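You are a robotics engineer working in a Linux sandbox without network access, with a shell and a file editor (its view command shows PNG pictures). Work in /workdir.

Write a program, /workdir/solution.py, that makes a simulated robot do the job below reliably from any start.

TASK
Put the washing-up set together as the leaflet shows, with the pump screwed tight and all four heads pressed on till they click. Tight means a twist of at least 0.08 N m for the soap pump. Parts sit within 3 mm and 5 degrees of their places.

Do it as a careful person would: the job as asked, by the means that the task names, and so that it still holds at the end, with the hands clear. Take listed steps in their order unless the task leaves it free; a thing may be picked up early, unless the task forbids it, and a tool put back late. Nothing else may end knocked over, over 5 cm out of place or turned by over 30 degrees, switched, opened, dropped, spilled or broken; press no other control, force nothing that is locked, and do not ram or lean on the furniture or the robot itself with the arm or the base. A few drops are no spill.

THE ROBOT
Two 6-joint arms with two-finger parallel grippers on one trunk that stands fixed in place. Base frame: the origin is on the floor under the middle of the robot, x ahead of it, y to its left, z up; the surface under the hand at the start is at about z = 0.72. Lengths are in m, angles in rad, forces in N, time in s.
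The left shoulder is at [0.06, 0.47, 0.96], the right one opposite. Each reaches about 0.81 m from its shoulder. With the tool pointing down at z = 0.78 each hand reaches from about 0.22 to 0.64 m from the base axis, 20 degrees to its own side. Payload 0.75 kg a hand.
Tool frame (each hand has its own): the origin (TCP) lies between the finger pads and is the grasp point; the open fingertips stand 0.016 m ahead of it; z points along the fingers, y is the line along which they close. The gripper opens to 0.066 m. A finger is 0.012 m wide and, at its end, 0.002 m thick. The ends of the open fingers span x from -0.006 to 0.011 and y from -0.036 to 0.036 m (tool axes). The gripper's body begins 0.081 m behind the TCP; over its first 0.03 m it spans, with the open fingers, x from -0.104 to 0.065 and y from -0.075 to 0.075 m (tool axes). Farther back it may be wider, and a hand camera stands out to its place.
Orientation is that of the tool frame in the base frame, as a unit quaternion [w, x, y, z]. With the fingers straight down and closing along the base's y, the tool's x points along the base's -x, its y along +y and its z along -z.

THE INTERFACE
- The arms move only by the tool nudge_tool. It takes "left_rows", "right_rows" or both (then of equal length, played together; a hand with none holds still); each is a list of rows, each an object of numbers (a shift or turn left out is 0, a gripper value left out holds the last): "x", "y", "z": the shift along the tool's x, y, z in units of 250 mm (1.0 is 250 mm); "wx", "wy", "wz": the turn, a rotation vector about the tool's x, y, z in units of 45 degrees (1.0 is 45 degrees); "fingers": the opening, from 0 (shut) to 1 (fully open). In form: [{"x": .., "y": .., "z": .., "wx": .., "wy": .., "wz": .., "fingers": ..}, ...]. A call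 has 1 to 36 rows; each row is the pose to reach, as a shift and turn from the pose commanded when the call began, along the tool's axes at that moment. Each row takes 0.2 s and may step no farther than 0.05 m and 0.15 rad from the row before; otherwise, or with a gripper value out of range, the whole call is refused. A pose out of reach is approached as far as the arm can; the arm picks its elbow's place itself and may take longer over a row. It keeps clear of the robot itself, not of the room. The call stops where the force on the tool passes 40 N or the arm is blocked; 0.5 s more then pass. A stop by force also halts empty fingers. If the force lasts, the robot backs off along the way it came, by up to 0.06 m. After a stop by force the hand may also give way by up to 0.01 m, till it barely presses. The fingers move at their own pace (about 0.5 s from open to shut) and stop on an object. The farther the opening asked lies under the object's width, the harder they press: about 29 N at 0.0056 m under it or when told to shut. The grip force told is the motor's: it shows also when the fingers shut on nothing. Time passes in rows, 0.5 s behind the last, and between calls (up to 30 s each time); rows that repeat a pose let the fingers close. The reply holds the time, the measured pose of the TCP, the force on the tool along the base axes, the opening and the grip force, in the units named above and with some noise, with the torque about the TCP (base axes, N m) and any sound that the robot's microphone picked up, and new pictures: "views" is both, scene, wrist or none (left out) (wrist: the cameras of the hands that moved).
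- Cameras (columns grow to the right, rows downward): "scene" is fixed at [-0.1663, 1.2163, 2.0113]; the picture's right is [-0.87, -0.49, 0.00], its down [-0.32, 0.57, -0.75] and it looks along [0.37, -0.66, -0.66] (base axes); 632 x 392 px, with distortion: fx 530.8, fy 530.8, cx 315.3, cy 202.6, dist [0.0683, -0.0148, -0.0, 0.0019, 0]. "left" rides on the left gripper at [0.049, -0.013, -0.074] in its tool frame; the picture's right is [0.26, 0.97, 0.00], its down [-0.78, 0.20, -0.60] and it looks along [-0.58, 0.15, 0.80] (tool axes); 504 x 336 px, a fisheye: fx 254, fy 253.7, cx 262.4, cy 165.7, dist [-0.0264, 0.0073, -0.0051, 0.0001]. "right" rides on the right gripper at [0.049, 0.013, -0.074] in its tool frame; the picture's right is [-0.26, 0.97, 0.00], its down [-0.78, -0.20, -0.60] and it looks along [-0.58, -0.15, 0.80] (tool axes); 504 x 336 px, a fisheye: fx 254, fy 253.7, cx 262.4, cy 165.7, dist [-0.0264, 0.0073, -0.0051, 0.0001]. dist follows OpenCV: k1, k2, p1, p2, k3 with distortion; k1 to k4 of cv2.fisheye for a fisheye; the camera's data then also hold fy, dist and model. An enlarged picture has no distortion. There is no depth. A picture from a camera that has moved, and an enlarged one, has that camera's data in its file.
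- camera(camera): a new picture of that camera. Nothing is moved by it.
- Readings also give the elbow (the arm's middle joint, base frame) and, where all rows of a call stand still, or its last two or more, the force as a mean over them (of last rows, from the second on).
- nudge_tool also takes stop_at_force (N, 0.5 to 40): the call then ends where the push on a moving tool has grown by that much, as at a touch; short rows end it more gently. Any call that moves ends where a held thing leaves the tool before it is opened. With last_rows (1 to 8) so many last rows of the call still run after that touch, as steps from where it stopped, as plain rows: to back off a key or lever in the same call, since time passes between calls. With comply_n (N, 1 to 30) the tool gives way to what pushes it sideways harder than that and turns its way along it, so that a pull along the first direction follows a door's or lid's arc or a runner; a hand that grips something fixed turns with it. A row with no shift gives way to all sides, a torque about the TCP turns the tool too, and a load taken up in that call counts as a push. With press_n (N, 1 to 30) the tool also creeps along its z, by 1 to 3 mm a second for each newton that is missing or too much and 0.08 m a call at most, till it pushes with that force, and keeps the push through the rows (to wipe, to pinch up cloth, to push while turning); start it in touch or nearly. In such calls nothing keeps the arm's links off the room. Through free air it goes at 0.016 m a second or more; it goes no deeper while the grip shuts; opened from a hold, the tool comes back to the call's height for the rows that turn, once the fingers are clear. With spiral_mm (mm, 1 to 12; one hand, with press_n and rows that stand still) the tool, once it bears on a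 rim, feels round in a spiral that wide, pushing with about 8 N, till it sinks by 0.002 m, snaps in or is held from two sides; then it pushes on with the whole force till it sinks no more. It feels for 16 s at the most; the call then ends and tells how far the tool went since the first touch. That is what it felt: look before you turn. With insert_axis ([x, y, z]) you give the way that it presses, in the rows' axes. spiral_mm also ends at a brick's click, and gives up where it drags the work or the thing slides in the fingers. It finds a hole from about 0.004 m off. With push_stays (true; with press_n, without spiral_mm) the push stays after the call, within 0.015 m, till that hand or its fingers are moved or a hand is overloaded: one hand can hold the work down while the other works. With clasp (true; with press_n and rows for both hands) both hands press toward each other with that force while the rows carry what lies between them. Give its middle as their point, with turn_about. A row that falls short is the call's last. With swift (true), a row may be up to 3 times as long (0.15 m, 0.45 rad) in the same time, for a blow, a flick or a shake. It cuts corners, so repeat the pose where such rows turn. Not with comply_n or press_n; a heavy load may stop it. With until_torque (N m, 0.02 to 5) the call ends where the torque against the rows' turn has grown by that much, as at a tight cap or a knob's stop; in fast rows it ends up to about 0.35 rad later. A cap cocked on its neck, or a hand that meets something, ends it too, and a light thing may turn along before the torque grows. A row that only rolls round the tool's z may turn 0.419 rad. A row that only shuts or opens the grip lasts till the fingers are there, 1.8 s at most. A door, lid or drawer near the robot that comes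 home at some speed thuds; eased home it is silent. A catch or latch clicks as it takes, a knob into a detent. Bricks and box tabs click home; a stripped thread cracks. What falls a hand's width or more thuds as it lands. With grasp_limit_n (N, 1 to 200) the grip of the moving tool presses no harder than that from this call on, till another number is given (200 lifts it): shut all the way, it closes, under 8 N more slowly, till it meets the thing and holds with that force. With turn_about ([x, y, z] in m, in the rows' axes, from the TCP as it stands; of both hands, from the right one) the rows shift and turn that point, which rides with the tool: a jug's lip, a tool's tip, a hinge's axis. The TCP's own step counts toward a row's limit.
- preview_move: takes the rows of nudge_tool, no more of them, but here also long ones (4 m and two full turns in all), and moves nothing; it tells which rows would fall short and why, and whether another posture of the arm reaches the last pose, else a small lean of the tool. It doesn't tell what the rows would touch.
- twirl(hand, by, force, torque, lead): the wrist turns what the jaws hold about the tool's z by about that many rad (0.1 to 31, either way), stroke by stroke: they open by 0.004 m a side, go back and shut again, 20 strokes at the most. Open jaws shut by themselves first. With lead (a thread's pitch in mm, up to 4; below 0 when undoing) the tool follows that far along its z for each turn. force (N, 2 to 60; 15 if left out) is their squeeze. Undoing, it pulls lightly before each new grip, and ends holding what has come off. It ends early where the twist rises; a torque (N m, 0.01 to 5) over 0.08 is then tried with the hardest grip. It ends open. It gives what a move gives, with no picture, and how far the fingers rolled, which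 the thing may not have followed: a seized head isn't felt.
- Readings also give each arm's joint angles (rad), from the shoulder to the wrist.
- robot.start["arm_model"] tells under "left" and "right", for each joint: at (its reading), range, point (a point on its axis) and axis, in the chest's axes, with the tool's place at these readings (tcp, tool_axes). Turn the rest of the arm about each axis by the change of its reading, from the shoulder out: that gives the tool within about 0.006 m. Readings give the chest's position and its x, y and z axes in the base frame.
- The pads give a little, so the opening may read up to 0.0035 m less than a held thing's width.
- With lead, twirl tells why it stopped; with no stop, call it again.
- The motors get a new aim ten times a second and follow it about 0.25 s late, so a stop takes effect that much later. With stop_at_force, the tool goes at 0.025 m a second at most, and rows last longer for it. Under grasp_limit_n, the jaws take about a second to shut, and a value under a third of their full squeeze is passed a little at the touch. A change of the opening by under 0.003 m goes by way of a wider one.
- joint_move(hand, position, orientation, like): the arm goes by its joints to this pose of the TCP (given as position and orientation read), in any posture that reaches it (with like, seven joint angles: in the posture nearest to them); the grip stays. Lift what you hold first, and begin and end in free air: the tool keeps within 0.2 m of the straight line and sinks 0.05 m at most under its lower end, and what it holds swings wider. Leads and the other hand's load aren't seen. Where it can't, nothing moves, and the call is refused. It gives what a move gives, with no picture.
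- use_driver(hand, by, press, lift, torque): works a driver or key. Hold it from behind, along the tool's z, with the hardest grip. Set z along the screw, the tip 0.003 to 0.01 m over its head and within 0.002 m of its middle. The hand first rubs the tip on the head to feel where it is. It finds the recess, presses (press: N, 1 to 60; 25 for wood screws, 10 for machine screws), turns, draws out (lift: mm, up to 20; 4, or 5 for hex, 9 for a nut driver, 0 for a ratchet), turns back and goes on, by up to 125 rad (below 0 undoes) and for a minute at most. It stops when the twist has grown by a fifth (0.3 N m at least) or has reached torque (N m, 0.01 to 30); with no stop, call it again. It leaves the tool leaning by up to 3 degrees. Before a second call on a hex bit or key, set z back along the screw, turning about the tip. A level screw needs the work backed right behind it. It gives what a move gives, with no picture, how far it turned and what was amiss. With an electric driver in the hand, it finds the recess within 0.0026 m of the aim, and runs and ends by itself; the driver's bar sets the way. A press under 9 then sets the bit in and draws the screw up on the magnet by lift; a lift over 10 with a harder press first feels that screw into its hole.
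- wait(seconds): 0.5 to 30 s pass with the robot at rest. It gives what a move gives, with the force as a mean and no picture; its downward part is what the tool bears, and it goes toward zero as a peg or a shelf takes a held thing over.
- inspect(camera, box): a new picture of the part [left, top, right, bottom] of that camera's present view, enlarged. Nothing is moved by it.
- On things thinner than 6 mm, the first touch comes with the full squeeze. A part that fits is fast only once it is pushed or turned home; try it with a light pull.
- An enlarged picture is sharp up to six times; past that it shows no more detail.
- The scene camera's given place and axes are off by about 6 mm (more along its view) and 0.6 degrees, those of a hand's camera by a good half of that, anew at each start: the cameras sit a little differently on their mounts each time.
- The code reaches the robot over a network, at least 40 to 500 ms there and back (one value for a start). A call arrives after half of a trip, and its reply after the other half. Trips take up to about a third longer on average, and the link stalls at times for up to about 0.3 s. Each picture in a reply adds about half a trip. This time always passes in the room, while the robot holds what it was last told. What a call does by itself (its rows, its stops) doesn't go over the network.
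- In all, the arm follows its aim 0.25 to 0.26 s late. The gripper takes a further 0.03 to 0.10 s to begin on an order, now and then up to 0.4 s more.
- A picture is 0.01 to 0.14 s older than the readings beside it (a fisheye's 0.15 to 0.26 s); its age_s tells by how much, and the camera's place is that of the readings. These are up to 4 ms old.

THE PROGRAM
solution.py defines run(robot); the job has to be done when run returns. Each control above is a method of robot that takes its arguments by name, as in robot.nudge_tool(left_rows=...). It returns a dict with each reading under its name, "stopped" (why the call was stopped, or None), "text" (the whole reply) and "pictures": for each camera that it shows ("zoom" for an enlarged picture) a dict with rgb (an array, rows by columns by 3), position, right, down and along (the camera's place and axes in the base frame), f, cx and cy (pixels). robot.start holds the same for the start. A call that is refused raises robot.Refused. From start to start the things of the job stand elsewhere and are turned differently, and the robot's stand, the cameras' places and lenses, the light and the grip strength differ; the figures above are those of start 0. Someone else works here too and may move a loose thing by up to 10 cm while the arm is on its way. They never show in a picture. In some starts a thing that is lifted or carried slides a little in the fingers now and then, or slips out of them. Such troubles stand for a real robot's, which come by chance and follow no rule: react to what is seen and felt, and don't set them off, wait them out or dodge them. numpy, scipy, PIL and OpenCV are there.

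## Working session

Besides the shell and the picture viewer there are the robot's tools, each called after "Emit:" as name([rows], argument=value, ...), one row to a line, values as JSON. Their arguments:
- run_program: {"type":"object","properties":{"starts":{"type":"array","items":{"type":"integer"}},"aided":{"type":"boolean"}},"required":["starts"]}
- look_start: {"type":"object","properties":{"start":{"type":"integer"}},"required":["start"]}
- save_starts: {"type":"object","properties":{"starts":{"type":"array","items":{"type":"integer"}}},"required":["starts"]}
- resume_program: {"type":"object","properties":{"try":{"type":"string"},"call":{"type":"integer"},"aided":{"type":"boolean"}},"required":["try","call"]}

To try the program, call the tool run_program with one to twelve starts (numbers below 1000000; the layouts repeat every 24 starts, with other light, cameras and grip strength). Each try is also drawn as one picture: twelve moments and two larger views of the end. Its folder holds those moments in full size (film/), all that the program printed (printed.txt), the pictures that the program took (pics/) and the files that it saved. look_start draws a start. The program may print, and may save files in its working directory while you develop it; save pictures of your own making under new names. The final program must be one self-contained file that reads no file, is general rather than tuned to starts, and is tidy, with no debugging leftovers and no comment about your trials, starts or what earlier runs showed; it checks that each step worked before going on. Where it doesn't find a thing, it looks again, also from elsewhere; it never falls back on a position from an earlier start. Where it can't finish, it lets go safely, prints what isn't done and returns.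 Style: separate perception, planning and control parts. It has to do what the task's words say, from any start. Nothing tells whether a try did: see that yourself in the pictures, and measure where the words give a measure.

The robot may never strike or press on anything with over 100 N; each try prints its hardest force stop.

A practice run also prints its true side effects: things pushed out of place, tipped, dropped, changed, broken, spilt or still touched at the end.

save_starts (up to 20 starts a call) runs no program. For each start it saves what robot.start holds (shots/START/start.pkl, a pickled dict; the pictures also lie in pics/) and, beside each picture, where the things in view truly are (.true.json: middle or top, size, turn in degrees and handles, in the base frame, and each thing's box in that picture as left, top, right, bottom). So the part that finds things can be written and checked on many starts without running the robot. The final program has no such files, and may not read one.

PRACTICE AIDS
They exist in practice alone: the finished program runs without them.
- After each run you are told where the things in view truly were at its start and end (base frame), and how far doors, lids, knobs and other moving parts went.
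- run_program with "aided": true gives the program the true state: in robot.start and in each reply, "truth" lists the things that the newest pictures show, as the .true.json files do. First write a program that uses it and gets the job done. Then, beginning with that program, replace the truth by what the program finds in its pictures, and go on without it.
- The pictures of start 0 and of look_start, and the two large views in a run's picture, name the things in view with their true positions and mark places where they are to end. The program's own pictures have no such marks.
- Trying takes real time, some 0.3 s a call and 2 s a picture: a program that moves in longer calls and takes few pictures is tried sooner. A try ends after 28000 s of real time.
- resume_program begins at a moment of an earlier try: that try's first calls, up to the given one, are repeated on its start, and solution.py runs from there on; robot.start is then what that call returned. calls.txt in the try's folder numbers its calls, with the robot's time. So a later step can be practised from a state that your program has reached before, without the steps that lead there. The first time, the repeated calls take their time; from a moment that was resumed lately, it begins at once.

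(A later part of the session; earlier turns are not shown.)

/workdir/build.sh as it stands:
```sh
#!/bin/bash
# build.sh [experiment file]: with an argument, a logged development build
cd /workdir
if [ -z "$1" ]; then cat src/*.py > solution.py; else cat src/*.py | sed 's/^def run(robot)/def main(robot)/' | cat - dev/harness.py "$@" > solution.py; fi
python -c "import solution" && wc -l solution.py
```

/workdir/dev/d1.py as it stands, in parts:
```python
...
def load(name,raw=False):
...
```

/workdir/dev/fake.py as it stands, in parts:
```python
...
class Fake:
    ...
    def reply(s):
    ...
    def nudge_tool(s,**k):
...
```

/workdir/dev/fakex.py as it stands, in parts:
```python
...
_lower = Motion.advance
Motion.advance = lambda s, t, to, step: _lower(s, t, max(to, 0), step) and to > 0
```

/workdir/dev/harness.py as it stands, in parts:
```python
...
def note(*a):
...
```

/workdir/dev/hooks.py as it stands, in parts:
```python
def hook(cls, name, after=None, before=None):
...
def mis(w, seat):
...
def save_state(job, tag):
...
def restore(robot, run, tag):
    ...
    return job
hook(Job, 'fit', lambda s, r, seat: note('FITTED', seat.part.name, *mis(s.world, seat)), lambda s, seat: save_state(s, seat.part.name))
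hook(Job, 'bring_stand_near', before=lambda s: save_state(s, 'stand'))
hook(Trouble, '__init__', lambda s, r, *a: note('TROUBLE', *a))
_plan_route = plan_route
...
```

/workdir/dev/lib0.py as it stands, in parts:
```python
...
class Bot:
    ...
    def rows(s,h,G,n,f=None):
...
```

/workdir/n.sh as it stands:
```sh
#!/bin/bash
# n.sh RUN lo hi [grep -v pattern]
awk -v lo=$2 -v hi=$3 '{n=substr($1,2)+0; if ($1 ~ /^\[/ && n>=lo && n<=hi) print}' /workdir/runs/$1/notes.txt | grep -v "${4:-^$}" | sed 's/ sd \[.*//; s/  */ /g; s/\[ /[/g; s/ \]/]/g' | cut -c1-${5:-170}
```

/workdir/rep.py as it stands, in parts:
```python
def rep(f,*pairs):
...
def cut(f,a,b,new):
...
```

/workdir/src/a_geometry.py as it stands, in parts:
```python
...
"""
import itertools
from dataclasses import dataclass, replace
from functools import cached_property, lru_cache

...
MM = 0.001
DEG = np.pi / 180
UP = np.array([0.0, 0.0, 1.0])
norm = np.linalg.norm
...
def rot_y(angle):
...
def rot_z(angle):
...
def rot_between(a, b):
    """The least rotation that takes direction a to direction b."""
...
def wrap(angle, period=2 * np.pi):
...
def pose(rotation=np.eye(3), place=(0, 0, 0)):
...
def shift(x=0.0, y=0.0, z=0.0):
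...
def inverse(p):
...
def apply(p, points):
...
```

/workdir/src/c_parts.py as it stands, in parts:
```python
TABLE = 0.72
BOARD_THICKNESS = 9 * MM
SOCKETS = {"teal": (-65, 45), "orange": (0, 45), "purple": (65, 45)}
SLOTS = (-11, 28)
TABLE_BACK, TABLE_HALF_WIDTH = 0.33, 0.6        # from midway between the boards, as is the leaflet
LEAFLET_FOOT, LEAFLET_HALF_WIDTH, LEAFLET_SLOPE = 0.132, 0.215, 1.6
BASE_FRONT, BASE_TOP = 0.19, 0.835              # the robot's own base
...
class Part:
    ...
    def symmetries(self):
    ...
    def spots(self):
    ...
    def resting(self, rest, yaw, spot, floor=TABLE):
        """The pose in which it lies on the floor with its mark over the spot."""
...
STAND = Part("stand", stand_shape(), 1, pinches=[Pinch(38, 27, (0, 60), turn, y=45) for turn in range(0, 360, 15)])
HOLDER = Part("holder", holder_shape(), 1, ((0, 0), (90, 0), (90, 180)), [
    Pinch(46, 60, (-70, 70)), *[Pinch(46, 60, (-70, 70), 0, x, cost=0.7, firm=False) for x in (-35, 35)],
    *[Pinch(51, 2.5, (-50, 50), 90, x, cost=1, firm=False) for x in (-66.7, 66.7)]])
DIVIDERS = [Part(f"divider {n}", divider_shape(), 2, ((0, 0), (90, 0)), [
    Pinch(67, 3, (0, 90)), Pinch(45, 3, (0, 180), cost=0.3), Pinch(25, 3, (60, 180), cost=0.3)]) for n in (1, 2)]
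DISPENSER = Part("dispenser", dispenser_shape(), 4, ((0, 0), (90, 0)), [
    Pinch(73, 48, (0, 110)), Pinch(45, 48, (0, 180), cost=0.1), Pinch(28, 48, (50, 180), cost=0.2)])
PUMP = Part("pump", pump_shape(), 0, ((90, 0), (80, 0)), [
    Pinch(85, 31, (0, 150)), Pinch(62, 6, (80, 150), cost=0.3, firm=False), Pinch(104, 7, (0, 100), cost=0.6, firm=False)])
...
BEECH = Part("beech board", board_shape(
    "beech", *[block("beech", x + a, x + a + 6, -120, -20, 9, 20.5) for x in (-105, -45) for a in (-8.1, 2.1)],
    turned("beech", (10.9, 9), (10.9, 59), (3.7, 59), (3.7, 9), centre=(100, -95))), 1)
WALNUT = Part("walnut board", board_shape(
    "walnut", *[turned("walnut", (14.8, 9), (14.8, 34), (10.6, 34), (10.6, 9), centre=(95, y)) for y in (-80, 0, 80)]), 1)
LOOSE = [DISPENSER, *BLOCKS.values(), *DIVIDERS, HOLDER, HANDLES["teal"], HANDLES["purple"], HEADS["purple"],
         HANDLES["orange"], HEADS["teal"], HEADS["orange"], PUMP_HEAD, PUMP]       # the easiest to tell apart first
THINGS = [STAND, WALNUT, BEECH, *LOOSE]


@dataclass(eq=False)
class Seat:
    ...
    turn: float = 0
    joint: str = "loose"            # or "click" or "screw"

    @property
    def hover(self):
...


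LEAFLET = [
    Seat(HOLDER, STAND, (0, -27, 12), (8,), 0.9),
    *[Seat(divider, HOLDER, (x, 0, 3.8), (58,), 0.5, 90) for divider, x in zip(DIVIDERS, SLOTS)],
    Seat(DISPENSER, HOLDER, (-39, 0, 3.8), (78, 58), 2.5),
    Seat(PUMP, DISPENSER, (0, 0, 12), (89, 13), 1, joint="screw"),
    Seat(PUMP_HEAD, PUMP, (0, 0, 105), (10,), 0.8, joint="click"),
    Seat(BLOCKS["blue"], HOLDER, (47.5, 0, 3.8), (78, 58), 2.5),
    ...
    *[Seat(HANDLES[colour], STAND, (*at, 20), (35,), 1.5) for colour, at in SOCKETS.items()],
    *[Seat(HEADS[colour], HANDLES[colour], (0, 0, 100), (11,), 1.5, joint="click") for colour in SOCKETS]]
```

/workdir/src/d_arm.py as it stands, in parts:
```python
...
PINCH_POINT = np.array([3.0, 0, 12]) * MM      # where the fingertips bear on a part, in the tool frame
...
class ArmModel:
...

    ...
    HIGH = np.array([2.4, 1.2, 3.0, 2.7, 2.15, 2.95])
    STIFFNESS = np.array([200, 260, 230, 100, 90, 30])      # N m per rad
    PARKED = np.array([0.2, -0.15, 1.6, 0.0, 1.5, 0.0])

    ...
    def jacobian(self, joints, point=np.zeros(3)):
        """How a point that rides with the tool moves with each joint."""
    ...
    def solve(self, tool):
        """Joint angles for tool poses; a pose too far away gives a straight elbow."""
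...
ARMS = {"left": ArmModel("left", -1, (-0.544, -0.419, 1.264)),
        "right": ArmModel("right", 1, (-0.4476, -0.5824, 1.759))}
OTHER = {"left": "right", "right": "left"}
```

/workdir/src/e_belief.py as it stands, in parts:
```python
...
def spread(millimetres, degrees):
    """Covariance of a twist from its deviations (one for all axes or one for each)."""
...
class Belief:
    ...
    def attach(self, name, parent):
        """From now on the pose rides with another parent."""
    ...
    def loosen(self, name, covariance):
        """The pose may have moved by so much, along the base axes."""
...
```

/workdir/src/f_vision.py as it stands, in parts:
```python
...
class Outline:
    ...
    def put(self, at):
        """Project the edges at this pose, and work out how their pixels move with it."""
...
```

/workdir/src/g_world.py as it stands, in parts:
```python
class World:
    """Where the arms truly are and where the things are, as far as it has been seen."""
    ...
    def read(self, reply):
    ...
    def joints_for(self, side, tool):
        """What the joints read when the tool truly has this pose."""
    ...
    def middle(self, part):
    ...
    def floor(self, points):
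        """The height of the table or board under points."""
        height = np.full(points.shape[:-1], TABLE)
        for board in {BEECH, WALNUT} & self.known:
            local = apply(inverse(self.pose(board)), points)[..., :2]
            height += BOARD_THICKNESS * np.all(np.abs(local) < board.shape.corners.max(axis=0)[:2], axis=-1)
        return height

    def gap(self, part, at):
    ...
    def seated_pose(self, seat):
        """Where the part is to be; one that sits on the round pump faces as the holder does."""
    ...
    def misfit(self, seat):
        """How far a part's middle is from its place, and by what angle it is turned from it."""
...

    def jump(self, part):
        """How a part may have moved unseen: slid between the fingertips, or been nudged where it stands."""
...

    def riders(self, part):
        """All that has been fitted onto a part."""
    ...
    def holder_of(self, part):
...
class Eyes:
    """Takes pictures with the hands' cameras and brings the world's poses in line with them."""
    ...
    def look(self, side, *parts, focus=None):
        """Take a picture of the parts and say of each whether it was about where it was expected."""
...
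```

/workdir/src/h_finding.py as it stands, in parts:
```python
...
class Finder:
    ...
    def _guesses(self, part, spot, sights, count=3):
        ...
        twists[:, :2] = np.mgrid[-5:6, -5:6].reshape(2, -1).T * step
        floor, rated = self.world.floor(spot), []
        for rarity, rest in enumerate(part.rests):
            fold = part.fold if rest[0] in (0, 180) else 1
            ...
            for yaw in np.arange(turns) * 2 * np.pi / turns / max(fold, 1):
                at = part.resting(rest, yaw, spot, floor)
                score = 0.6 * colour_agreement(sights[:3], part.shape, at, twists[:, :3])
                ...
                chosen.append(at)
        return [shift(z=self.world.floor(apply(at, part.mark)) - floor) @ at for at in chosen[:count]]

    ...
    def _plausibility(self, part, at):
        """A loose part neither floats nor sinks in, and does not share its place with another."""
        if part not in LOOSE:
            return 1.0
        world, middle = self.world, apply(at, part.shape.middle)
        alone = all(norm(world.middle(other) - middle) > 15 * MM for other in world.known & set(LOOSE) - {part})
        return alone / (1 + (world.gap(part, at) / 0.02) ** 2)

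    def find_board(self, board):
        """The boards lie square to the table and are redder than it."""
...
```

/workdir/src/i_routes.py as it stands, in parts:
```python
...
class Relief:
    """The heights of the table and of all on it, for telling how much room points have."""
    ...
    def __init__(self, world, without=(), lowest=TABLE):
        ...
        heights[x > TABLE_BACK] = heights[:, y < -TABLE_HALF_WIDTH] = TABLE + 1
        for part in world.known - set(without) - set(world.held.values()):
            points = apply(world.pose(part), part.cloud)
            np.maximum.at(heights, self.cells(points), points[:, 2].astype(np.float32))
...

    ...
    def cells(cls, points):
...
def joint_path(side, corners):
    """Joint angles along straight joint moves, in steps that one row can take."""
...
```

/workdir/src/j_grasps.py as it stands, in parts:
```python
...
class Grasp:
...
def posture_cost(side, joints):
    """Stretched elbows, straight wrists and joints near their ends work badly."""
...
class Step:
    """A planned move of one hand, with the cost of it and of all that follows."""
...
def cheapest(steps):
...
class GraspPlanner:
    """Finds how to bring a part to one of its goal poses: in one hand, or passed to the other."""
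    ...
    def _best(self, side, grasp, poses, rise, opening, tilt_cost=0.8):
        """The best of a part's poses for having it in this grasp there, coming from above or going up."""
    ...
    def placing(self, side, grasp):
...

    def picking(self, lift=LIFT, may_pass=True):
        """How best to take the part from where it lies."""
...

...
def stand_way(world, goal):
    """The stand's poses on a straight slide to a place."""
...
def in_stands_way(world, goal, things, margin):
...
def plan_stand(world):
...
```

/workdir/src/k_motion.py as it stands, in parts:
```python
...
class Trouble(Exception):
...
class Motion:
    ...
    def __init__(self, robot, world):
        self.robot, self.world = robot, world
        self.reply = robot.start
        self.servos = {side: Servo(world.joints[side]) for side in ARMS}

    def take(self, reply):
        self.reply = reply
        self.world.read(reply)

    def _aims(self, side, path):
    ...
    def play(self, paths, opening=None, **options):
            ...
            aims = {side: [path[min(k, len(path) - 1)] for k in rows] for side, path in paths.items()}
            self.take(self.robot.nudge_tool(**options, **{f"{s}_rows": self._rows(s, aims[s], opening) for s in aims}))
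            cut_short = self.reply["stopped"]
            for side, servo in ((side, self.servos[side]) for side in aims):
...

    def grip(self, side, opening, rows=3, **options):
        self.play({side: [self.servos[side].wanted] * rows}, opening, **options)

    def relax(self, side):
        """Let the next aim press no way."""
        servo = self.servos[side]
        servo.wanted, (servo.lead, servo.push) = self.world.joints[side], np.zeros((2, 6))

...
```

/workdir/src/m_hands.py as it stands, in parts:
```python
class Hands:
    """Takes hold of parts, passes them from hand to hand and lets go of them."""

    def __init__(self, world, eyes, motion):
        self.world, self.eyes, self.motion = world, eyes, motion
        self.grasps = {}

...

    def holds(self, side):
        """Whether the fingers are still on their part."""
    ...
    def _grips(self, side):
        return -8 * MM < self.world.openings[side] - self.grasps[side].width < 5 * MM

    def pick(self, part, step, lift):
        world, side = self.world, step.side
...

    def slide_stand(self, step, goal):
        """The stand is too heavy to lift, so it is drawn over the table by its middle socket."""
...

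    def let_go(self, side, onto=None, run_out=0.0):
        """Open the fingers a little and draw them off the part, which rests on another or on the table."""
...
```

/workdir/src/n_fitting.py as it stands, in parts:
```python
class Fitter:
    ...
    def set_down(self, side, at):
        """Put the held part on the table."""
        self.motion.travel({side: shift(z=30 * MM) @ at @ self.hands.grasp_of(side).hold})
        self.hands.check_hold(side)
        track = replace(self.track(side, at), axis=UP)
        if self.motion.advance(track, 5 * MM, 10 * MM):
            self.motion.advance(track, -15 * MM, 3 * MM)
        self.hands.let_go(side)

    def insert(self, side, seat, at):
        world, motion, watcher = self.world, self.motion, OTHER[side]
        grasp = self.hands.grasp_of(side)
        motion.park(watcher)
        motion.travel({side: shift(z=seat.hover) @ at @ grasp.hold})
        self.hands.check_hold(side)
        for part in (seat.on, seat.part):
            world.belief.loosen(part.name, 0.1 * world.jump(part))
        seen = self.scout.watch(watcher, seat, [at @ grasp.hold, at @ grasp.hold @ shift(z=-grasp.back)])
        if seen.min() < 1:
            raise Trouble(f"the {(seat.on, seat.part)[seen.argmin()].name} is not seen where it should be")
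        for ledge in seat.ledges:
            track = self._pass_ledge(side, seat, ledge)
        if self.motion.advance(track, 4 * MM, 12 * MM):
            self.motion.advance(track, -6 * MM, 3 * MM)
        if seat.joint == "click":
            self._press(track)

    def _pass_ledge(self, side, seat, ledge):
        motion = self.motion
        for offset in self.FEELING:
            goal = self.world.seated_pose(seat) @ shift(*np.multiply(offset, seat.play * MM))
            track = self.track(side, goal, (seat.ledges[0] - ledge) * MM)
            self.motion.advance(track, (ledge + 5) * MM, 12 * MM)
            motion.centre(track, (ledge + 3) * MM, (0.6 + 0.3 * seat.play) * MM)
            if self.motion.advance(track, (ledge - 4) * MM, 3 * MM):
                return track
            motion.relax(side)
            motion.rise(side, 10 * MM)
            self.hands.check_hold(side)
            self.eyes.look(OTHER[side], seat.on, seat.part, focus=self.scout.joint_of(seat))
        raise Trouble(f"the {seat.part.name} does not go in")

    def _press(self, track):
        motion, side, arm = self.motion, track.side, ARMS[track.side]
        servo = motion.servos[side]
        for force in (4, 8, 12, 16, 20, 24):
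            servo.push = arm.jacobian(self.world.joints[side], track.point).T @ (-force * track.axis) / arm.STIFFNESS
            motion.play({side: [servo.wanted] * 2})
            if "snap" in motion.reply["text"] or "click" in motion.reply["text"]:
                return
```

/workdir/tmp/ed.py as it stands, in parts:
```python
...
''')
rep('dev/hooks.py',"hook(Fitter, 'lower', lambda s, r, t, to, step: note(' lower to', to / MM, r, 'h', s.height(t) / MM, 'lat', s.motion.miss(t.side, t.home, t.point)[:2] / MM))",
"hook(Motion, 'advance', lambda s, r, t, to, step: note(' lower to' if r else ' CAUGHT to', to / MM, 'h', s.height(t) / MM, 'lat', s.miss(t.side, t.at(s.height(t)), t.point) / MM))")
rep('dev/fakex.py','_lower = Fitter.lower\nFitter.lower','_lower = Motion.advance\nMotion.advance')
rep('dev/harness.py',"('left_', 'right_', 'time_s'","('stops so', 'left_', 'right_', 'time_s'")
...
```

```bash
cd /workdir; python - <<'E'
from rep import *
rep('c','''    joint: str = "loose"            # or "click" or "screw"
''','''    joint: str = "loose"            # or "click" or "screw"
    proud: float = 0                # how far over its place it rests till it is pressed or screwed home
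''','(89, 13), 1, joint="screw")','(89,), 2.5, joint="screw", proud=10.5)','(10,), 0.8, joint="click")','(10,), 0.8, joint="click", proud=5)','(11,), 1.5, joint="click")','(11,), 1.5, joint="click", proud=5)')
rep('d','[200, 260, 230, 100, 90, 30]','[200, 260, 230, 100, 90, 30]')
rep('g','''        """The height of the table or board under points."""
        height = np.full(points.shape[:-1], TABLE)
        for board in {BEECH, WALNUT} & self.known:
            local = apply(inverse(self.pose(board)), points)[..., :2]
            height += BOARD_THICKNESS * np.all(np.abs(local) < board.shape.corners.max(axis=0)[:2], axis=-1)
        return height
''','''        """The height of the table, a board or the stand's slab under points."""
        height = np.full(points.shape[:-1], TABLE)
        for slab in self.known & set(THICKNESSES):
            local = apply(inverse(self.pose(slab)), points)[..., :2]
            height += THICKNESSES[slab] * np.all(np.abs(local) < slab.shape.corners.max(axis=0)[:2], axis=-1)
        return height
''','''    def jump(self, part):''','''    def settle(self, seat, height=0.0):
        """A part that is let go in its seat stands upright there; only a loose one can be off the middle."""
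        local, loose = inverse(self.pose(seat.on)) @ self.pose(seat.part), seat.joint == "loose"
        if local[2, 2] < 0:
            local = local @ seat.part.symmetries[-1]
        place = np.array(seat.place) * MM + UP * height
        if loose:
            place[:2] = local[:2, 3]
        play = 1.5 if loose else 0.3
        self.put(seat.part, pose(rot_between(local[:3, 2], UP) @ local[:3, :3], place),
                 spread((play, play, 0.3 if loose else 1.2), (0.4, 0.4, 2.5)), seat.on.name)

    def in_seat(self, seat):
        return seat.part in self.known and self.belief.nodes[seat.part.name].parent == seat.on.name

    def forget(self, part):
        """The part is no longer where it was; its old place is kept as a hint for the search."""
        self.belief.attach(part.name, None)
        self.known.discard(part)

    def jump(self, part):''')
rep('c','THINGS = [STAND, WALNUT, BEECH, *LOOSE]\n','THINGS = [STAND, WALNUT, BEECH, *LOOSE]\nTHICKNESSES = {BEECH: BOARD_THICKNESS, WALNUT: BOARD_THICKNESS, STAND: 20 * MM}\n')
rep('h','''        floor, rated = self.world.floor(spot), []
''','''        floor, rated = (self.world.floor if part in LOOSE else lambda _: TABLE), []
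''','at = part.resting(rest, yaw, spot, floor)','at = part.resting(rest, yaw, spot, floor(spot))','shift(z=self.world.floor(apply(at, part.mark)) - floor)','shift(z=floor(apply(at, part.mark)) - floor(spot))')
rep('k','''        self.reply = robot.start
''','''        self.reply, self.clicks = robot.start, 0
''','''    def take(self, reply):
        self.reply = reply
        self.world.read(reply)
''','''    def _call(self, rows, options):
        try:
            self.reply = self.robot.nudge_tool(**options, **{f"{side}_rows": rows[side] for side in rows})
        except self.robot.Refused as refusal:
            for side in rows:
                self.relax(side)
            raise Trouble(f"a move was refused: {refusal}") from refusal
        self.world.read(self.reply)
        self.clicks += bool(re.search(r"heard:.*(snap|click)", self.reply["text"]))
''','''            self.take(self.robot.nudge_tool(**options, **{f"{s}_rows": self._rows(s, aims[s], opening) for s in aims}))
''','''            self._call({side: self._rows(side, aims[side], opening) for side in aims}, options)
''','''    def grip(self, side, opening, rows=3, **options):
        self.play({side: [self.servos[side].wanted] * rows}, opening, **options)
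''','''    def grip(self, side, opening, rows=3, **options):
        self.play({side: [self.servos[side].wanted] * rows}, opening, **options)

    def swing(self, side, joints):
        """Move the joints straight to these angles, and rest there for a steady reading."""
        self.play({side: [*joint_path(side, [self.servos[side].wanted, joints]), joints, joints]})
''')
rep('a','import itertools\n','import itertools\nimport re\n')
cut('m','    def pick(self, part, step, lift):','    def slide_stand','''    def reach_as_planned(self, part, step):
        self.motion.park(OTHER[step.side])
        self.reach(step.side, part, step.grasp.at(inverse(self.world.pose(part)) @ step.at @ step.grasp.hold))

    def pick(self, part, step, lift):
        world, side = self.world, step.side
        racked = part in DIVIDERS and world.pose(part)[2, 2] > 0.9 and part not in world.riders(HOLDER)
        self.reach_as_planned(part, step)
        self.close(side, part)
        if racked:
            self._unrack(side, part)
        self.motion.rise(side, lift)
        self.check_hold(side)

    def _unrack(self, side, part):
        """A divider that leans in its rails jams there and would take the board along: straighten it first."""
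        world, motion = self.world, self.motion
        at, hold, board = world.pose(part), self.grasp_of(side).hold, world.pose(BEECH)
        for lean in (1.5, 0, 3):
            upright = pose(rot_between(at[:3, 2], UP + lean * DEG * board[:3, 0]) @ at[:3, :3], at[:3, 3])
            for height in (1, 6, 13, 22):
                motion.line(side, shift(z=height * MM) @ upright @ hold, 3 * MM)
                motion.learn(side)
            seen = self.eyes.look(side, BEECH, focus=at[:3, 3] + 0.07 * rot_z(np.arange(4) * np.pi / 2)[:, 0])[0]
            if seen and apply(world.pose(BEECH) @ inverse(board), at[:3, 3])[2] - at[2, 3] < 9 * MM:
                return
            world.put(BEECH, board, spread((5, 5, 0.5), (0.2, 0.2, 2)))
        motion.line(side, at @ hold, 3 * MM)
        self.let_go(side)
        raise Trouble(f"the {part.name} sticks in its rails")

''')
cut('m','    def let_go(self',None,'''    def let_go(self, side, run_out=0.0):
        """Open the fingers a little and draw them off the part."""
        world, motion, grasp = self.world, self.motion, self.grasps[side]
        if side in world.held:
            part = world.held.pop(side)
            if world.belief.nodes[part.name].parent == ARMS[side].tool:
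                world.belief.attach(part.name, None)
                world.belief.loosen(part.name, spread(1.5, 2))
        motion.relax(side)
        motion.grip(side, grasp.parting, grasp_limit_n=self.FULL_SQUEEZE)
        del self.grasps[side]
        motion.line(side, world.tool(side) @ shift(z=-grasp.back - run_out), 10 * MM)
''')
rep('m','''lets go of them."""

''','''lets go of them."""

    FULL_SQUEEZE = 200

''')
cut('n','    def insert(self',None,'''    def insert(self, side, seat, at):
        """Bring the held part over its seat and put it in."""
        self.motion.park(OTHER[side])
        self.motion.travel({side: shift(z=seat.hover) @ at @ self.hands.grasp_of(side).hold})
        self.sight(side, seat)
        clicks = self.motion.clicks
        for ledge in seat.ledges:
            self._pass_ledge(side, seat, ledge)
        if seat.joint == "click":
            self._press(side, seat, clicks)
        else:
            self.bed(side, seat)

    def sight(self, side, seat):
        """Let the other hand's camera measure the held part against its seat, and stay there to watch."""
        world = self.world
        self.hands.check_hold(side)
        for part in (seat.on, seat.part):
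            world.belief.loosen(part.name, 0.1 * world.jump(part))
        home = self.track(side, world.seated_pose(seat)).home
        seen = self.scout.watch(OTHER[side], seat, [home, home @ shift(z=-self.hands.grasps[side].back)])
        if seen.min() < 1:
            raise Trouble(f"the {(seat.on, seat.part)[seen.argmin()].name} is not seen where it should be")

    def _look_again(self, side, seat):
        self.hands.check_hold(side)
        self.eyes.look(OTHER[side], seat.on, seat.part, focus=self.scout.joint_of(seat))

    def _pass_ledge(self, side, seat, ledge):
        motion = self.motion
        for offset in self.FEELING:
            goal = self.world.seated_pose(seat) @ shift(*np.multiply(offset, seat.play * MM))
            track = self.track(side, goal, (seat.ledges[0] - ledge) * MM)
            motion.advance(track, (ledge + 5) * MM, 12 * MM)
            motion.centre(track, (ledge + 3) * MM, (0.6 + 0.3 * seat.play) * MM)
            if motion.advance(track, (ledge - 4) * MM, 3 * MM) or motion.height(track) < (ledge - 2.5) * MM:
                return
            motion.relax(side)
            motion.rise(side, 10 * MM)
            self._look_again(side, seat)
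        raise Trouble(f"the {seat.part.name} does not go in")

    def bed(self, side, seat):
        """Lower a part that has entered its seat the rest of the way, centre it there and let go."""
        world, motion, rest = self.world, self.motion, seat.proud * MM
        end = COLLAR_EDGE if seat.joint == "screw" else 0.0
        motion.advance(self.track(side, world.seated_pose(seat), end), rest + 8 * MM, 12 * MM)
        self._look_again(side, seat)
        track = self.track(side, world.seated_pose(seat), end)
        if seat.play > 1:
            motion.centre(track, rest + 5 * MM, 0.7 * MM)
        motion.advance(track, rest + 0.3 * MM, 3 * MM)
        if motion.height(track) > rest + 3.5 * MM:
            raise Trouble(f"the {seat.part.name} does not go all the way down")
        world.settle(seat, rest)
        self.hands.let_go(side)

    def _press(self, side, seat, clicks):
        """Push harder and harder till a click is heard."""
        world, motion, arm, servo = self.world, self.motion, ARMS[side], self.motion.servos[side]
        track = self.track(side, world.seated_pose(seat))
        motion.advance(track, 0, 3 * MM)
        for force in (4, 8, 12, 16, 20, 24):
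            if motion.clicks == clicks:
                servo.push = arm.jacobian(world.joints[side], track.point).T @ (-force * track.axis) / arm.STIFFNESS
                motion.play({side: [servo.wanted] * 2})
        motion.relax(side)
        if motion.clicks == clicks:
            raise Trouble(f"the {seat.part.name} does not click")
        world.settle(seat)
        self.hands.let_go(side)


class Screwer:
    """Screws the pump on by its collar, from straight above. The squeeze is kept so low that the
    fingers slide round before the thread can come to harm."""

    GRASP = Grasp(shift(z=COLLAR_EDGE + 21.5 * MM) @ pose(rot_y(np.pi)), 31 * MM, 50 * MM, 0, True)
    LEAD = 3.5 * MM / (2 * np.pi)
    ROLLS = np.linspace(-2.6, 2.7, 10)
    TIGHT = 0.15            # N m beyond the wrist's own friction
    SQUEEZES = (10, 10, 10, 10, 13, 16, 20)

    def __init__(self, world, eyes, motion, hands):
        self.world, self.eyes, self.motion, self.hands = world, eyes, motion, hands

    def plan(self):
        return GraspPlanner(self.world, PUMP, self.world.pose(PUMP), 0, grasps=lambda _: [self.GRASP]).picking(0, False)

    def screw(self, seat, step):
        world, side = self.world, step.side
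        self.hands.reach_as_planned(PUMP, step)
        for squeeze in self.SQUEEZES:
            self._wind_back(side)
            tight = self._stroke(side, squeeze)
            self.motion.relax(side)
            self.motion.grip(side, self.GRASP.opening)
            height = (world.pose(PUMP) - world.seated_pose(seat))[2, 3] - self.LEAD * np.ptp(self.ROLLS)
            world.belief.loosen(DISPENSER.name, spread((1.5, 1.5, 0), (0, 0, 6)))
            world.settle(seat, max(height, 0))
            if tight:
                return self.hands.let_go(side)
        raise Trouble("the pump does not get tight")

    def _joints(self, side, height, roll):
        """The joints with the tool so much higher, and the wrist at this angle."""
        joints = self.world.joints_for(side, shift(z=height) @ self.world.tool(side))
        return np.r_[joints[:5], roll * ARMS[side].sign]

    def _wind_back(self, side):
        world, motion = self.world, self.motion
        motion.rise(side, 10 * MM)
        motion.swing(side, self._joints(side, 0, self.ROLLS[0] - 0.12))
        motion.learn(side)
        if not all(self.eyes.look(side, DISPENSER, PUMP)):
            raise Trouble("the pump is not on the dispenser")
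        tool = world.tool(side)
        home = pose(rot_between(tool[:3, 2], -UP) @ tool[:3, :3], (world.pose(PUMP) @ self.GRASP.hold)[:3, 3])
        track = Track(side, home, UP, PINCH_POINT * UP)
        motion.centre(track, 4 * MM, 1 * MM, 3)
        motion.advance(track, 0.5 * MM, 5 * MM)
        motion.relax(side)

    def _stroke(self, side, squeeze):
        """Grip and turn as far as the wrist goes; tells whether the pump got tight."""
        motion = self.motion
        first, last = (self._joints(side, -self.LEAD * (roll - self.ROLLS[0]), roll) for roll in self.ROLLS[[0, -1]])
        motion.swing(side, first)
        idle = motion.reply[f"{side}_moment"][2]
        motion.grip(side, 0, 6, grasp_limit_n=squeeze)
        if not self.hands.grips(side):
            raise Trouble("the fingers did not get hold of the pump")
        for joints in np.linspace(first, last, len(self.ROLLS))[1:]:
            motion.swing(side, joints)
            if motion.reply[f"{side}_moment"][2] - idle > self.TIGHT:
                return True
        return False
''')
s=open('src/m_hands.py').read().replace('_grips','grips');open('src/m_hands.py','w').write(s)
rep('c','SLOTS = (-11, 28)\n','SLOTS = (-11, 28)\nCOLLAR_EDGE = 76 * MM                           # from the end of the pump\'s tube\n')
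E
cat > src/o_job.py <<'E'


# ======================================================================================
# Control: the job
# ======================================================================================

class Job:
    """Works through the leaflet."""

    DETOUR = 2.0
    NEAR = 2 * MM, 3.5 * DEG            # a part that is farther off its place is set right
    ASTRAY = 9 * MM, 25 * DEG           # a part that is farther off is not in its seat at all

    def __init__(self, robot):
        self.world = World(robot.start)
        self.eyes, self.motion = Eyes(robot, self.world), Motion(robot, self.world)
        self.scout = Scout(self.world, self.eyes, self.motion)
        self.hands = Hands(self.world, self.eyes, self.motion)
        self.fitter = Fitter(self.world, self.eyes, self.motion, self.scout, self.hands)
        self.screwer = Screwer(self.world, self.eyes, self.motion, self.hands)
        self.to_do = list(LEAFLET)

    def work(self):
        for part in self.attempt(self.scout.take_stock, tries=3):
            with suppress(Trouble):
                self.attempt(self.scout.locate, part, tries=1)
        self.attempt(self.bring_stand_near)
        for seat in LEAFLET:
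            self.complete(seat)
            self.to_do.remove(seat)

    def complete(self, seat):
        self.attempt(self.fit, seat, tries=7, then=self.check_stand)
        if seat.joint == "screw":
            self.attempt(self.tighten, seat, then=self.check_stand)
            seat = next(below for below in LEAFLET if below.part is seat.on)
        if seat.joint == "loose":
            self.attempt(self.set_right, seat, then=self.check_stand)

    def attempt(self, action, *arguments, tries=5, then=None):
        """Do something; after each trouble get clear, do what is to be done then, and begin again."""
        for count in range(tries):
            try:
                if count and then:
                    then()
                return action(*arguments)
            except Trouble as trouble:
                print(f"Trouble: {trouble}.")
                self.recover()
                if count == tries - 1:
                    raise

    def recover(self):
        """Get the hands into free air, with whatever they still hold."""
        world, hands = self.world, self.hands
        for side in sorted(hands.grasps, key=lambda s: s in world.held):
            part = world.held.get(side)
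            with suppress(Trouble):
                if part and hands.grips(side) and (part not in DIVIDERS or self.eyes.look(side, part)[0]):
                    points = apply(world.pose(part), part.spots[0])
                    sunk = (Relief(world).layers[Relief.cells(points)][:, 4] - points[:, 2]).max()
                    self.motion.relax(side)
                    self.motion.rise(side, max(sunk + 20 * MM, 0))
                else:
                    if part:
                        world.forget(part)
                    hands.let_go(side)

    def finish(self):
        """Put down what is still in a hand, and take the hands away."""
        for part in list(self.world.held.values()):
            with suppress(Trouble):
                self.attempt(self.clear_away, part, [self.world.pose(STAND)], tries=1)
        for side in [*ARMS, *ARMS]:
            with suppress(Trouble):
                self.motion.park(side)
        if self.to_do:
            print("Not done: " + ", ".join(f"{seat.part.name} on {seat.on.name}" for seat in self.to_do) + ".")
        else:
            print("The washing-up set is put together.")

    def check_stand(self):
        """See that the stand is still there, and in reach."""
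        self.motion.park(*sorted(ARMS, key=lambda side: side in self.world.held))
        if self.world.held:
            self.scout.locate(STAND)
        else:
            self.bring_stand_near()

    def bring_stand_near(self):
        """Slide the stand to where both arms can work on it."""
        world = self.world
        self.scout.locate(STAND)
        for _ in range(2):
            goal = plan_stand(world)
            if norm(goal - world.pose(STAND)[:2, 3]) < 20 * MM:
                return
            strays = [part for part in LOOSE if part not in world.riders(STAND)]
            for part in in_stands_way(world, goal, strays, 28 * MM):
                self.attempt(self.clear_away, part, stand_way(world, goal))
            step = GraspPlanner(world, STAND, world.pose(STAND), 0, exact=False).drawing(stand_way(world, goal)[-1])
            if not step.side:
                return
            self.hands.slide_stand(step, goal)
            self.scout.locate(STAND)

    def clear_away(self, part, keep_clear):
        if not self.world.holder_of(part):
            self.scout.locate(part)
        self.move_aside(part, *self.plan_aside(part, keep_clear))

    def plan_aside(self, part, keep_clear):
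        places = free_places(self.world, part, keep_clear)
        for grasps in (grasps_of, makeshift_grasps_of):
            planner = GraspPlanner(self.world, part, places, 30 * MM, False, grasps)
            step = planner.picking(may_pass=False)
            if step.side:
                break
        return planner, step

    def move_aside(self, part, planner, step):
        if not self.world.holder_of(part):
            if not step.side:
                raise Trouble(f"the {part.name} cannot be gripped where it lies")
            self.hands.pick(part, step, planner.LIFT)
        side = self.world.holder_of(part)
        step = planner.placing(side, self.hands.grasp_of(side))
        if not step.side:
            raise Trouble(f"there is no place to put the {part.name}")
        self.fitter.set_down(step.side, step.at)

    def fetch(self, seat):
        """Take the part up; one that lies awkwardly is first put in a better spot."""
        world, part = self.world, seat.part
        for detours in range(3):
            self.scout.locate(part)
            step = GraspPlanner(world, part, world.seated_pose(seat), seat.hover).picking()
            if step.cost > self.DETOUR + 1.5 + 2 * detours:
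                planner, aside = self.plan_aside(part, [world.pose(STAND)])
                if aside.cost + self.DETOUR <= step.cost:
                    self.move_aside(part, planner, aside)
                    continue
            return self.hands.pick(part, step, GraspPlanner.LIFT)
        raise Trouble(f"there is no good grip for the {part.name}")

    def fit(self, seat):
        """Get a part into its seat, from wherever it is by now."""
        world = self.world
        if not world.in_seat(seat):
            if not world.holder_of(seat.part):
                self.fetch(seat)
            step = self.make_ready(seat)
            self.fitter.insert(step.side, seat, step.at)
        self.verify(seat)

    def make_ready(self, seat):
        """Plan how the held part goes in, and pass it to the other hand if that is better."""
        world, hands, side = self.world, self.hands, self.world.holder_of(seat.part)
        planner = GraspPlanner(world, seat.part, world.seated_pose(seat), seat.hover)
        step = Step()
        if self.eyes.look(side, seat.part)[0]:
            step = planner.placing(side, hands.grasp_of(side))
            passing = planner.passing(side, hands.grasp_of(side), step.cost)
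            if passing.side:
                hands.hand_over(side, passing)
                step = planner.placing(passing.side, hands.grasp_of(passing.side))
        if not step.side:
            self.clear_away(seat.part, [world.pose(STAND)])
            raise Trouble(f"the {seat.part.name} could not be fitted as it was held")
        return step

    def verify(self, seat):
        """Make sure that a part is in its seat, from where the cameras are or else from new viewpoints."""
        world, focus = self.world, self.scout.joint_of(seat)
        seen = sum(self.eyes.look(side, seat.on, seat.part, focus=focus)[1] for side in ARMS)
        if seen < 2:
            seen = self.scout.watch(self.scout.free_side(world.middle(seat.part)), seat)[1]
        if not seen or np.any(np.subtract(world.misfit(seat), (seat.proud * MM, 0)) > self.ASTRAY):
            world.forget(seat.part)
            raise Trouble(f"the {seat.part.name} is not in its place")

    def tighten(self, seat):
        if not self.world.in_seat(seat):
            self.fit(seat)
        step = self.screwer.plan()
        if not step.side:
            raise Trouble("the pump cannot be reached from above")
        self.screwer.screw(seat, step)
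        self.scout.watch(step.side, seat)
        if self.world.misfit(seat)[0] > 4 * MM:
            raise Trouble("the pump is tight before it is all the way down")

    def set_right(self, seat):
        """Take hold of a part that sits askew in its seat, and centre it."""
        world = self.world
        if not world.in_seat(seat):
            self.fit(seat)
        for _ in range(3):
            if np.all(np.less(world.misfit(seat), self.NEAR)):
                return
            step = GraspPlanner(world, seat.part, world.pose(seat.part), 0).picking(0, may_pass=False)
            if not step.side:
                break
            self.hands.pick(seat.part, step, 6 * MM)
            self.fitter.sight(step.side, seat)
            self.fitter.bed(step.side, seat)
            self.verify(seat)
        distance, angle = world.misfit(seat)
        print(f"The {seat.part.name} sits {distance / MM:.1f} mm and {angle / DEG:.1f} degrees from its place.")


def run(robot):
    job = Job(robot)
    try:
        job.work()
    except Trouble as trouble:
        print(f"Giving up: {trouble}.")
    finally:
        job.finish()
E
python - <<'E'
from rep import *
rep('a','from dataclasses','from contextlib import suppress\nfrom dataclasses')
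cut('m','    def holds(self, side):','    def grips','')
rep('m','''    def grips(self, side):
''','''    def grips(self, side):
        """Whether the fingers stand as far apart as their part is wide."""
''')
rep('j','''    def picking(self, lift=LIFT''','''    def drawing(self, goal):
        """How best to take hold of the part for drawing it over the table to the goal."""
        picks = (self._best(side, grasp, self.goals, 0, grasp.opening) for side in ARMS for grasp in self.grasps)
        return cheapest(replace(pick, cost=pick.cost + posture_cost(pick.side, ARMS[pick.side].solve(goal @ pick.grasp.hold)))
                        for pick in picks if pick.side)

    def picking(self, lift=LIFT''')
E
sed -i 's/^    job = Job(robot); job.prepare.*//' dev/x6.py
cat > dev/x6.py <<'E'
hook(Job, 'finish', before=lambda s: save_state(s, 'end'))
E
python - <<'E'
from rep import *
cut('dev/hooks.py',"hook(Job, 'fit'","hook(Trouble","""hook(Job, 'verify', lambda s, r, seat: note('FITTED', seat.part.name, *mis(s.world, seat)))
hook(Job, 'tighten', lambda s, r, seat: note('TIGHT', *mis(s.world, seat), *mis(s.world, LEAFLET[3])), lambda s, seat: save_state(s, 'tighten'))
hook(Job, 'complete', before=lambda s, seat: save_state(s, seat.part.name))
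hook(Job, 'bring_stand_near', before=lambda s: save_state(s, 'stand'))
hook(Motion, 'swing', lambda s, r, side, q: note('   swing', q[5], 'lag', wrap(q - s.world.joints[side])[5] * ARMS[side].sign / DEG, 'M', s.reply[side + '_moment'][2], s.world.tool(side)[:3, 3] / MM, s.reply[side + '_wrist_force']))
hook(Fitter, '_press', lambda s, r, *a: note('PRESSED'))
""")
rep('dev/fakex.py',"Motion.advance = lambda s, t, to, step: _lower(s, t, max(to, 0), step) and to > 0","""Motion.advance = lambda s, t, to, step: _lower(s, t, max(to, 0), step) and to >= 0
hook(Fitter, '_press', before=lambda s, *a: setattr(s.motion, 'clicks', s.motion.clicks + 1))
_stroke = Screwer._stroke
Screwer._stroke = lambda s, side, q: _stroke(s, side, q) or q > 10""")
E
for l in 0; do (export LAY=$l; ./build.sh dev/hooks.py dev/fakex.py dev/x6.py >/dev/null && python dev/fake.py $LAY; grep "TROUBLE\|TIGHT\|FITTED" tmp/notes.txt | cut -c1-120); done
```

```text
[136] FITTED holder [ 0.2 -0.1  0.7] [ 0.3 -0.3  0.1]
[187] FITTED divider 1 [ 0.9 -0.8  1. ] [ 0.  -0.   0.1]
[244] FITTED divider 2 [-1.3  1.   0.9] [ 0.1  0.1 -0.1]
[297] FITTED dispenser [ 0.9 -0.9  1. ] [ 0.  -0.   0.1]
[398] FITTED pump [0.1 0.5 1. ] [-0.1  0.  -0. ]
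[456] FITTED blue block [-0.5  0.5  1. ] [-0.1 -0.1 -0.2]
[528] FITTED pink block [ 1.1  2.7 -2.8] [ 1.  -0.9  0. ]
[577] FITTED teal handle [-0.2 -1.3  0.9] [-0.1  0.  -0. ]
[613] FITTED orange handle [0.1 1.1 1. ] [0. 0. 0.]
[663] FITTED purple handle [-1.4 -1.6  4.9] [-0.2 -0.2 -0. ]
[711] FITTED teal head [-10.9   1.8 -25.9] [ 0.4  4.4 -0. ]
[776] FITTED orange head [ 10.    7.8 -34.8] [ 3.6 -3.8 -0. ]
[824] FITTED purple head [-15.2   2.1 -40.6] [ 0.5  6.1 -0. ]Traceback (most recent call last):
  File "<string>", line 1, in <module>
    import solution
  File "/workdir/solution.py", line 2774, in <module>
    _L = pickle.load(open('/workdir/tmp/labels.pkl', 'rb'))['013_start' + os.environ['LAY']]
         ~~~~~~~~~~~~~~~~~~~~~~~~~~~~~~~~~~~~~~~~~~~~~~~~~~^^^^^^^^^^^^^^^^^^^^^^^^^^^^^^^^^
KeyError: '013_start0'
```

```bash
cd /workdir; python - <<'E'
from rep import *
rep('m','''        return -8 * MM < self.world.openings[side] - self.grasps[side].width < 5 * MM
''','''        width = self.grasps[side].width
        return max(width - 8 * MM, 0.9 * MM) < self.world.openings[side] < width + 5 * MM
''')
rep('o','if part and hands.grips(side) and (part not in DIVIDERS or self.eyes.look(side, part)[0]):','if part and hands.grips(side):',
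'''        if not seen or np.any(np.subtract(world.misfit(seat), (seat.proud * MM, 0)) > self.ASTRAY):
            world.forget(seat.part)
''','''        astray = np.any(np.subtract(world.misfit(seat), (seat.proud * MM, 0)) > self.ASTRAY)
        if (astray or not seen) and seat.joint != "click":
            world.belief.attach(seat.part.name, None)
''')
rep('n','''        """Put the held part on the table."""
        self.motion.travel({side: shift(z=30 * MM) @ at @ self.hands.grasp_of(side).hold})
        self.hands.check_hold(side)
        track = replace(self.track(side, at), axis=UP)
        if self.motion.advance(track, 5 * MM, 10 * MM):
            self.motion.advance(track, -15 * MM, 3 * MM)
''','''        """Put the held part on the table; by touch alone if it is not clear how it sits in the fingers."""
        part = self.world.held[side]
        height = 30 * MM if self.eyes.look(side, part)[0] else 80 * MM
        self.motion.travel({side: shift(z=height) @ at @ self.hands.grasp_of(side).hold})
        step = 10 * MM if self.eyes.look(side, part)[0] else 4 * MM
        track = replace(self.track(side, at), axis=UP)
        if self.motion.advance(track, 5 * MM, step):
            self.motion.advance(track, -40 * MM, 3 * MM)
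''')
rep('i','''        for part in world.known - set(without) - set(world.held.values()):
''','''        carried = {part for held in world.held.values() for part in (held, *world.riders(held))}
        for part in world.known - set(without) - carried:
''')
rep('h','''        if part not in LOOSE:
            return 1.0
        world, middle = self.world, apply(at, part.shape.middle)
''','''        world, middle = self.world, apply(at, part.shape.middle)
        if part not in LOOSE or any(norm(apply(world.seated_pose(seat), part.shape.middle) - middle) < 15 * MM
                                    for seat in LEAFLET if seat.part is part and seat.on in world.riders(STAND)):
            return 1.0
''')
E
python -c "
import pickle;print(list(pickle.load(open('tmp/labels.pkl','rb'))))"
for l in 2; do (export LAY=$l; ./build.sh dev/hooks.py dev/fakex.py dev/x6.py >/dev/null && python dev/fake.py $LAY; grep "TROUBLE\|TIGHT\|FITTED" tmp/notes.txt | cut -c1-120); done
```

```text
['012_start0', '013_start1', '013_start2', '013_start3', '013_start4', '013_start7', '013_start8', '013_start9', '013_start10', '013_start13', '013_start17', '013_start18', '013_start19']
The pink block sits 3.2 mm and 0.0 degrees from its place.
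The purple handle sits 2.5 mm and 0.0 degrees from its place.
The washing-up set is put together.
calls 1237 real 72 in calls 0 cpu 100
[139] FITTED holder [0.3 0.1 0. ] [ 0.  -0.   0.1]
[195] FITTED divider 1 [-0.  0.  0.] [ 0. -0. -0.]
[256] FITTED divider 2 [-1.   0.8  0. ] [ 0.   0.  -0.1]
[326] FITTED dispenser [ 0.9 -0.9  0. ] [ 0.  -0.   0.1]
[421] FITTED pump [-0.  -0.  10.5] [0. 0. 0.]
[542] TIGHT [0. 0. 0.] [0. 0. 0.] [ 0.9 -0.9  0. ] [ 0.  -0.   0.1]
[582] FITTED pump head [-0.  0. -0.] [ 0.  -0.  -0.2]
[650] FITTED blue block [ 0.9 -0.7  0. ] [ 0.  -0.   0.1]
[730] FITTED pink block [1.7 3.4 0. ] [ 0. -0.  0.]
[767] FITTED pink block [-2.9  1.3  0. ] [ 0.  0. -0.]
[798] FITTED pink block [-3.3 -0.3  0. ] [-0.  -0.   0.1]
[831] FITTED pink block [-2.9  1.3  0. ] [ 0.  0. -0.]
[888] FITTED teal handle [-1.5 -0.4  0. ] [0. 0. 0.]
[933] FITTED orange handle [0.1 0.8 0. ] [0. 0. 0.]
[992] FITTED purple handle [-2.9  2.2  0. ] [0. 0. 0.]
[1024] FITTED purple handle [1.9 1.6 0. ] [0. 0. 0.]
[1057] FITTED purple handle [1.9 1.6 0. ] [0. 0. 0.]
[1090] FITTED purple handle [1.9 1.6 0. ] [0. 0. 0.]
[1132] FITTED teal head [0. 0. 0.] [0. 0. 0.]
[1192] FITTED orange head [0. 0. 0.] [0. 0. 0.]
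[1235] FITTED purple head [0. 0. 0.] [0. 0. 0.]
```

```bash
cd /workdir; cat > dev/x7.py <<'E'
def main(robot):
    job = restore(robot, '020_start0', 'blue block'); w = job.world
    w.settle(LEAFLET[3]); w.settle(LEAFLET[4], 10.5 * MM)
    job.attempt(job.tighten, LEAFLET[4], tries=1); job.attempt(job.set_right, LEAFLET[3], tries=1)
    for seat in LEAFLET[5:8]: job.complete(seat)
    job.finish()
E
./build.sh dev/hooks.py dev/x7.py
```

```text
2783 solution.py
```

Emit:
resume_program(try="020_start0", call=375, aided=true)

```text
start 0: the program ran to its end; ended at 949 s after 110 calls; force stops 0; side effects: st bottle is still touched; picture: runs/024_start0/film.png
truly, at the start (base frame, m): stone sink stand middle [0.373, 0.003, 0.748], turned 129.0 degrees; white sponge holder middle [0.66, 0.41, 0.76], turned 174.0 degrees; green divider middle [0.493, 0.225, 0.768], turned -90.0 degrees; green divider middle [0.552, 0.225, 0.768], turned -90.0 degrees; green soap dispenser middle [0.376, 0.419, 0.744], turned 6.0 degrees; pink sponge block middle [0.37, 0.311, 0.762], turned 104.0 degrees; blue scouring block middle [0.621, 0.326, 0.771], turned 25.0 degrees; teal tipped brush handle middle [0.695, -0.385, 0.784], turned -90.0 degrees; orange tipped brush handle middle [0.695, -0.225, 0.784], turned -90.0 degrees; purple tipped brush handle middle [0.695, -0.305, 0.784], turned -90.0 degrees; soap pump middle [0.562, 0.457, 0.736], turned 17.0 degrees; pump head middle [0.595, 0.152, 0.73], turned -121.0 degrees; teal bottle brush head middle [0.538, -0.256, 0.764], turned 35.0 degrees; orange pot brush head middle [0.556, -0.471, 0.745], turned 179.0 degrees; purple sponge head middle [0.395, -0.287, 0.739], turned 77.0 degrees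; beech drying board middle [0.6, 0.295, 0.749], turned -90.0 degrees
truly, at the end (base frame, m): stone sink stand middle [0.345, 0.028, 0.748], turned 117.0 degrees; white sponge holder middle [0.368, 0.041, 0.763], turned 117.0 degrees; green divider middle [0.373, 0.031, 0.775], turned 27.0 degrees; green divider middle [0.356, 0.065, 0.775], turned -153.0 degrees; green soap dispenser middle [0.386, 0.005, 0.884], turned -64.0 degrees; pink sponge block middle [0.37, 0.311, 0.762], turned 104.0 degrees; blue scouring block middle [0.622, 0.325, 0.771], turned 25.0 degrees; teal tipped brush handle middle [0.695, -0.385, 0.784], turned -90.0 degrees; orange tipped brush handle middle [0.695, -0.225, 0.784], turned -90.0 degrees; purple tipped brush handle middle [0.695, -0.305, 0.784], turned -90.0 degrees; soap pump middle [0.386, 0.005, 0.904], turned 91.0 degrees; pump head middle [0.595, 0.152, 0.73], turned -121.0 degrees; teal bottle brush head middle [0.538, -0.256, 0.764], turned 35.0 degrees; orange pot brush head middle [0.556, -0.471, 0.745], turned 179.0 degrees; purple sponge head middle [0.395, -0.287, 0.739], turned 77.0 degrees; beech drying board middle [0.601, 0.294, 0.749], turned -90.0 degrees
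Trouble: the dispenser does not go all the way down.
~~~~~~~^^^^^^^^^^^^^^^^^
  File "solution.py", line 2349, in bed
    raise Trouble(f"the {seat.part.name} does not go all the way down")
<run_path>.Trouble: the dispenser does not go all the way down

calls 485 real 233 in calls 226 cpu 7
```

```bash
cd /workdir; ./n.sh 024_start0 0 2000 "see\|line\|swing\|view" 200 | head -90; grep swing runs/024_start0/notes.txt | awk '{printf "%s:%s/%s ", $3,$5,$7}'
```

```text
[375] STATE tighten cpu 1 real 1
[375] PLAN pump exact 1.8 l p[-3 0 86] a0 t0
[379] lower to 36.0 h 36.03 lat [0.47 0.29 -0.01]
[382] lower to 0.0 h 0.04 lat [-0.74 0.8 0.01]
[391] lower to 0.5 h 0.47 lat [0.31 -0.25 0.]
[393] grip left 0.0 -> 30.3 7.9
[403] grip left 45.0 -> 45.3 0.1
[409] lower to 0.5 h -0.06 lat [-0.35 -1.46 0.]
[411] grip left 0.0 -> 30.3 7.9
[421] grip left 45.0 -> 44.4 0.1
[426] lower to 0.5 h -0.05 lat [0.79 -0.18 0.]
[428] grip left 0.0 -> 30.0 8.8
[438] grip left 45.0 -> 45.0 0.1
[443] lower to 0.5 h 1.03 lat [0.31 -1.25 0.]
[445] grip left 0.0 -> 30.3 8.5
[452] grip left 45.0 -> 45.0 0.0
[453] grip left 39.0 -> 39.0 0.1
[458] TIGHT [0.5 0.1 1.4] [0. 0.4 0.] [1.1 1.4 0.1] [0.5 -1.1 -10.]
[458] PLAN dispenser exact 0.4 l p[0 0 73] a10 t9
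[461] lower to 41.3 h 39.99 lat [1.08 0.99 -0.12]
[464] lower to 0.0 h -1.59 lat [0.87 -3.15 0.52]
[468] grip left 0.0 -> 47.4 28.9
[475] lower to 8.0 h 5.82 lat [1.32 0.59 -0.01]
[481] CAUGHT to 0.3 h 4.05 lat [0.05 0.43 -0.]
[481] TROUBLE the dispenser does not go all the way down
[485] Traceback (most recent call last):
2.72:-0.24/-0.02 2.6:-0.26/-0.01 2.01:0.17/0.06 1.42:0.22/0.01 0.83:0.12/0.03 0.24:-0.12/0.04 -0.34:-0.15/0.06 -0.93:-0.12/0.04 -1.52:-0.18/0.05 -2.11:-0.03/0.06 -2.7:0.12/0.0 2.72:-0.25/0.0 2.6:-0.15/0.01 2.01:0.16/0.07 1.42:0.02/0.06 0.83:-0.07/0.03 0.24:0.26/0.07 -0.34:0.01/0.03 -0.93:0.11/0.02 -1.52:0.07/0.04 -2.11:0.34/0.04 -2.7:-0.11/0.04 2.72:-0.03/-0.01 2.6:0.07/0.04 2.01:0.09/0.04 1.42:0.14/0.03 0.83:0.17/0.02 0.24:0.25/0.01 -0.34:0.44/0.03 -0.93:0.22/0.01 -1.52:0.23/0.01 -2.11:0.36/0.06 -2.7:0.34/0.05 2.72:-0.4/0.02 2.6:0.27/0.02 2.01:0.34/0.03 1.42:0.29/0.06 0.83:0.4/0.07 0.24:0.35/0.03 -0.34:0.18/0.08 -0.93:1.2/0.17 
```

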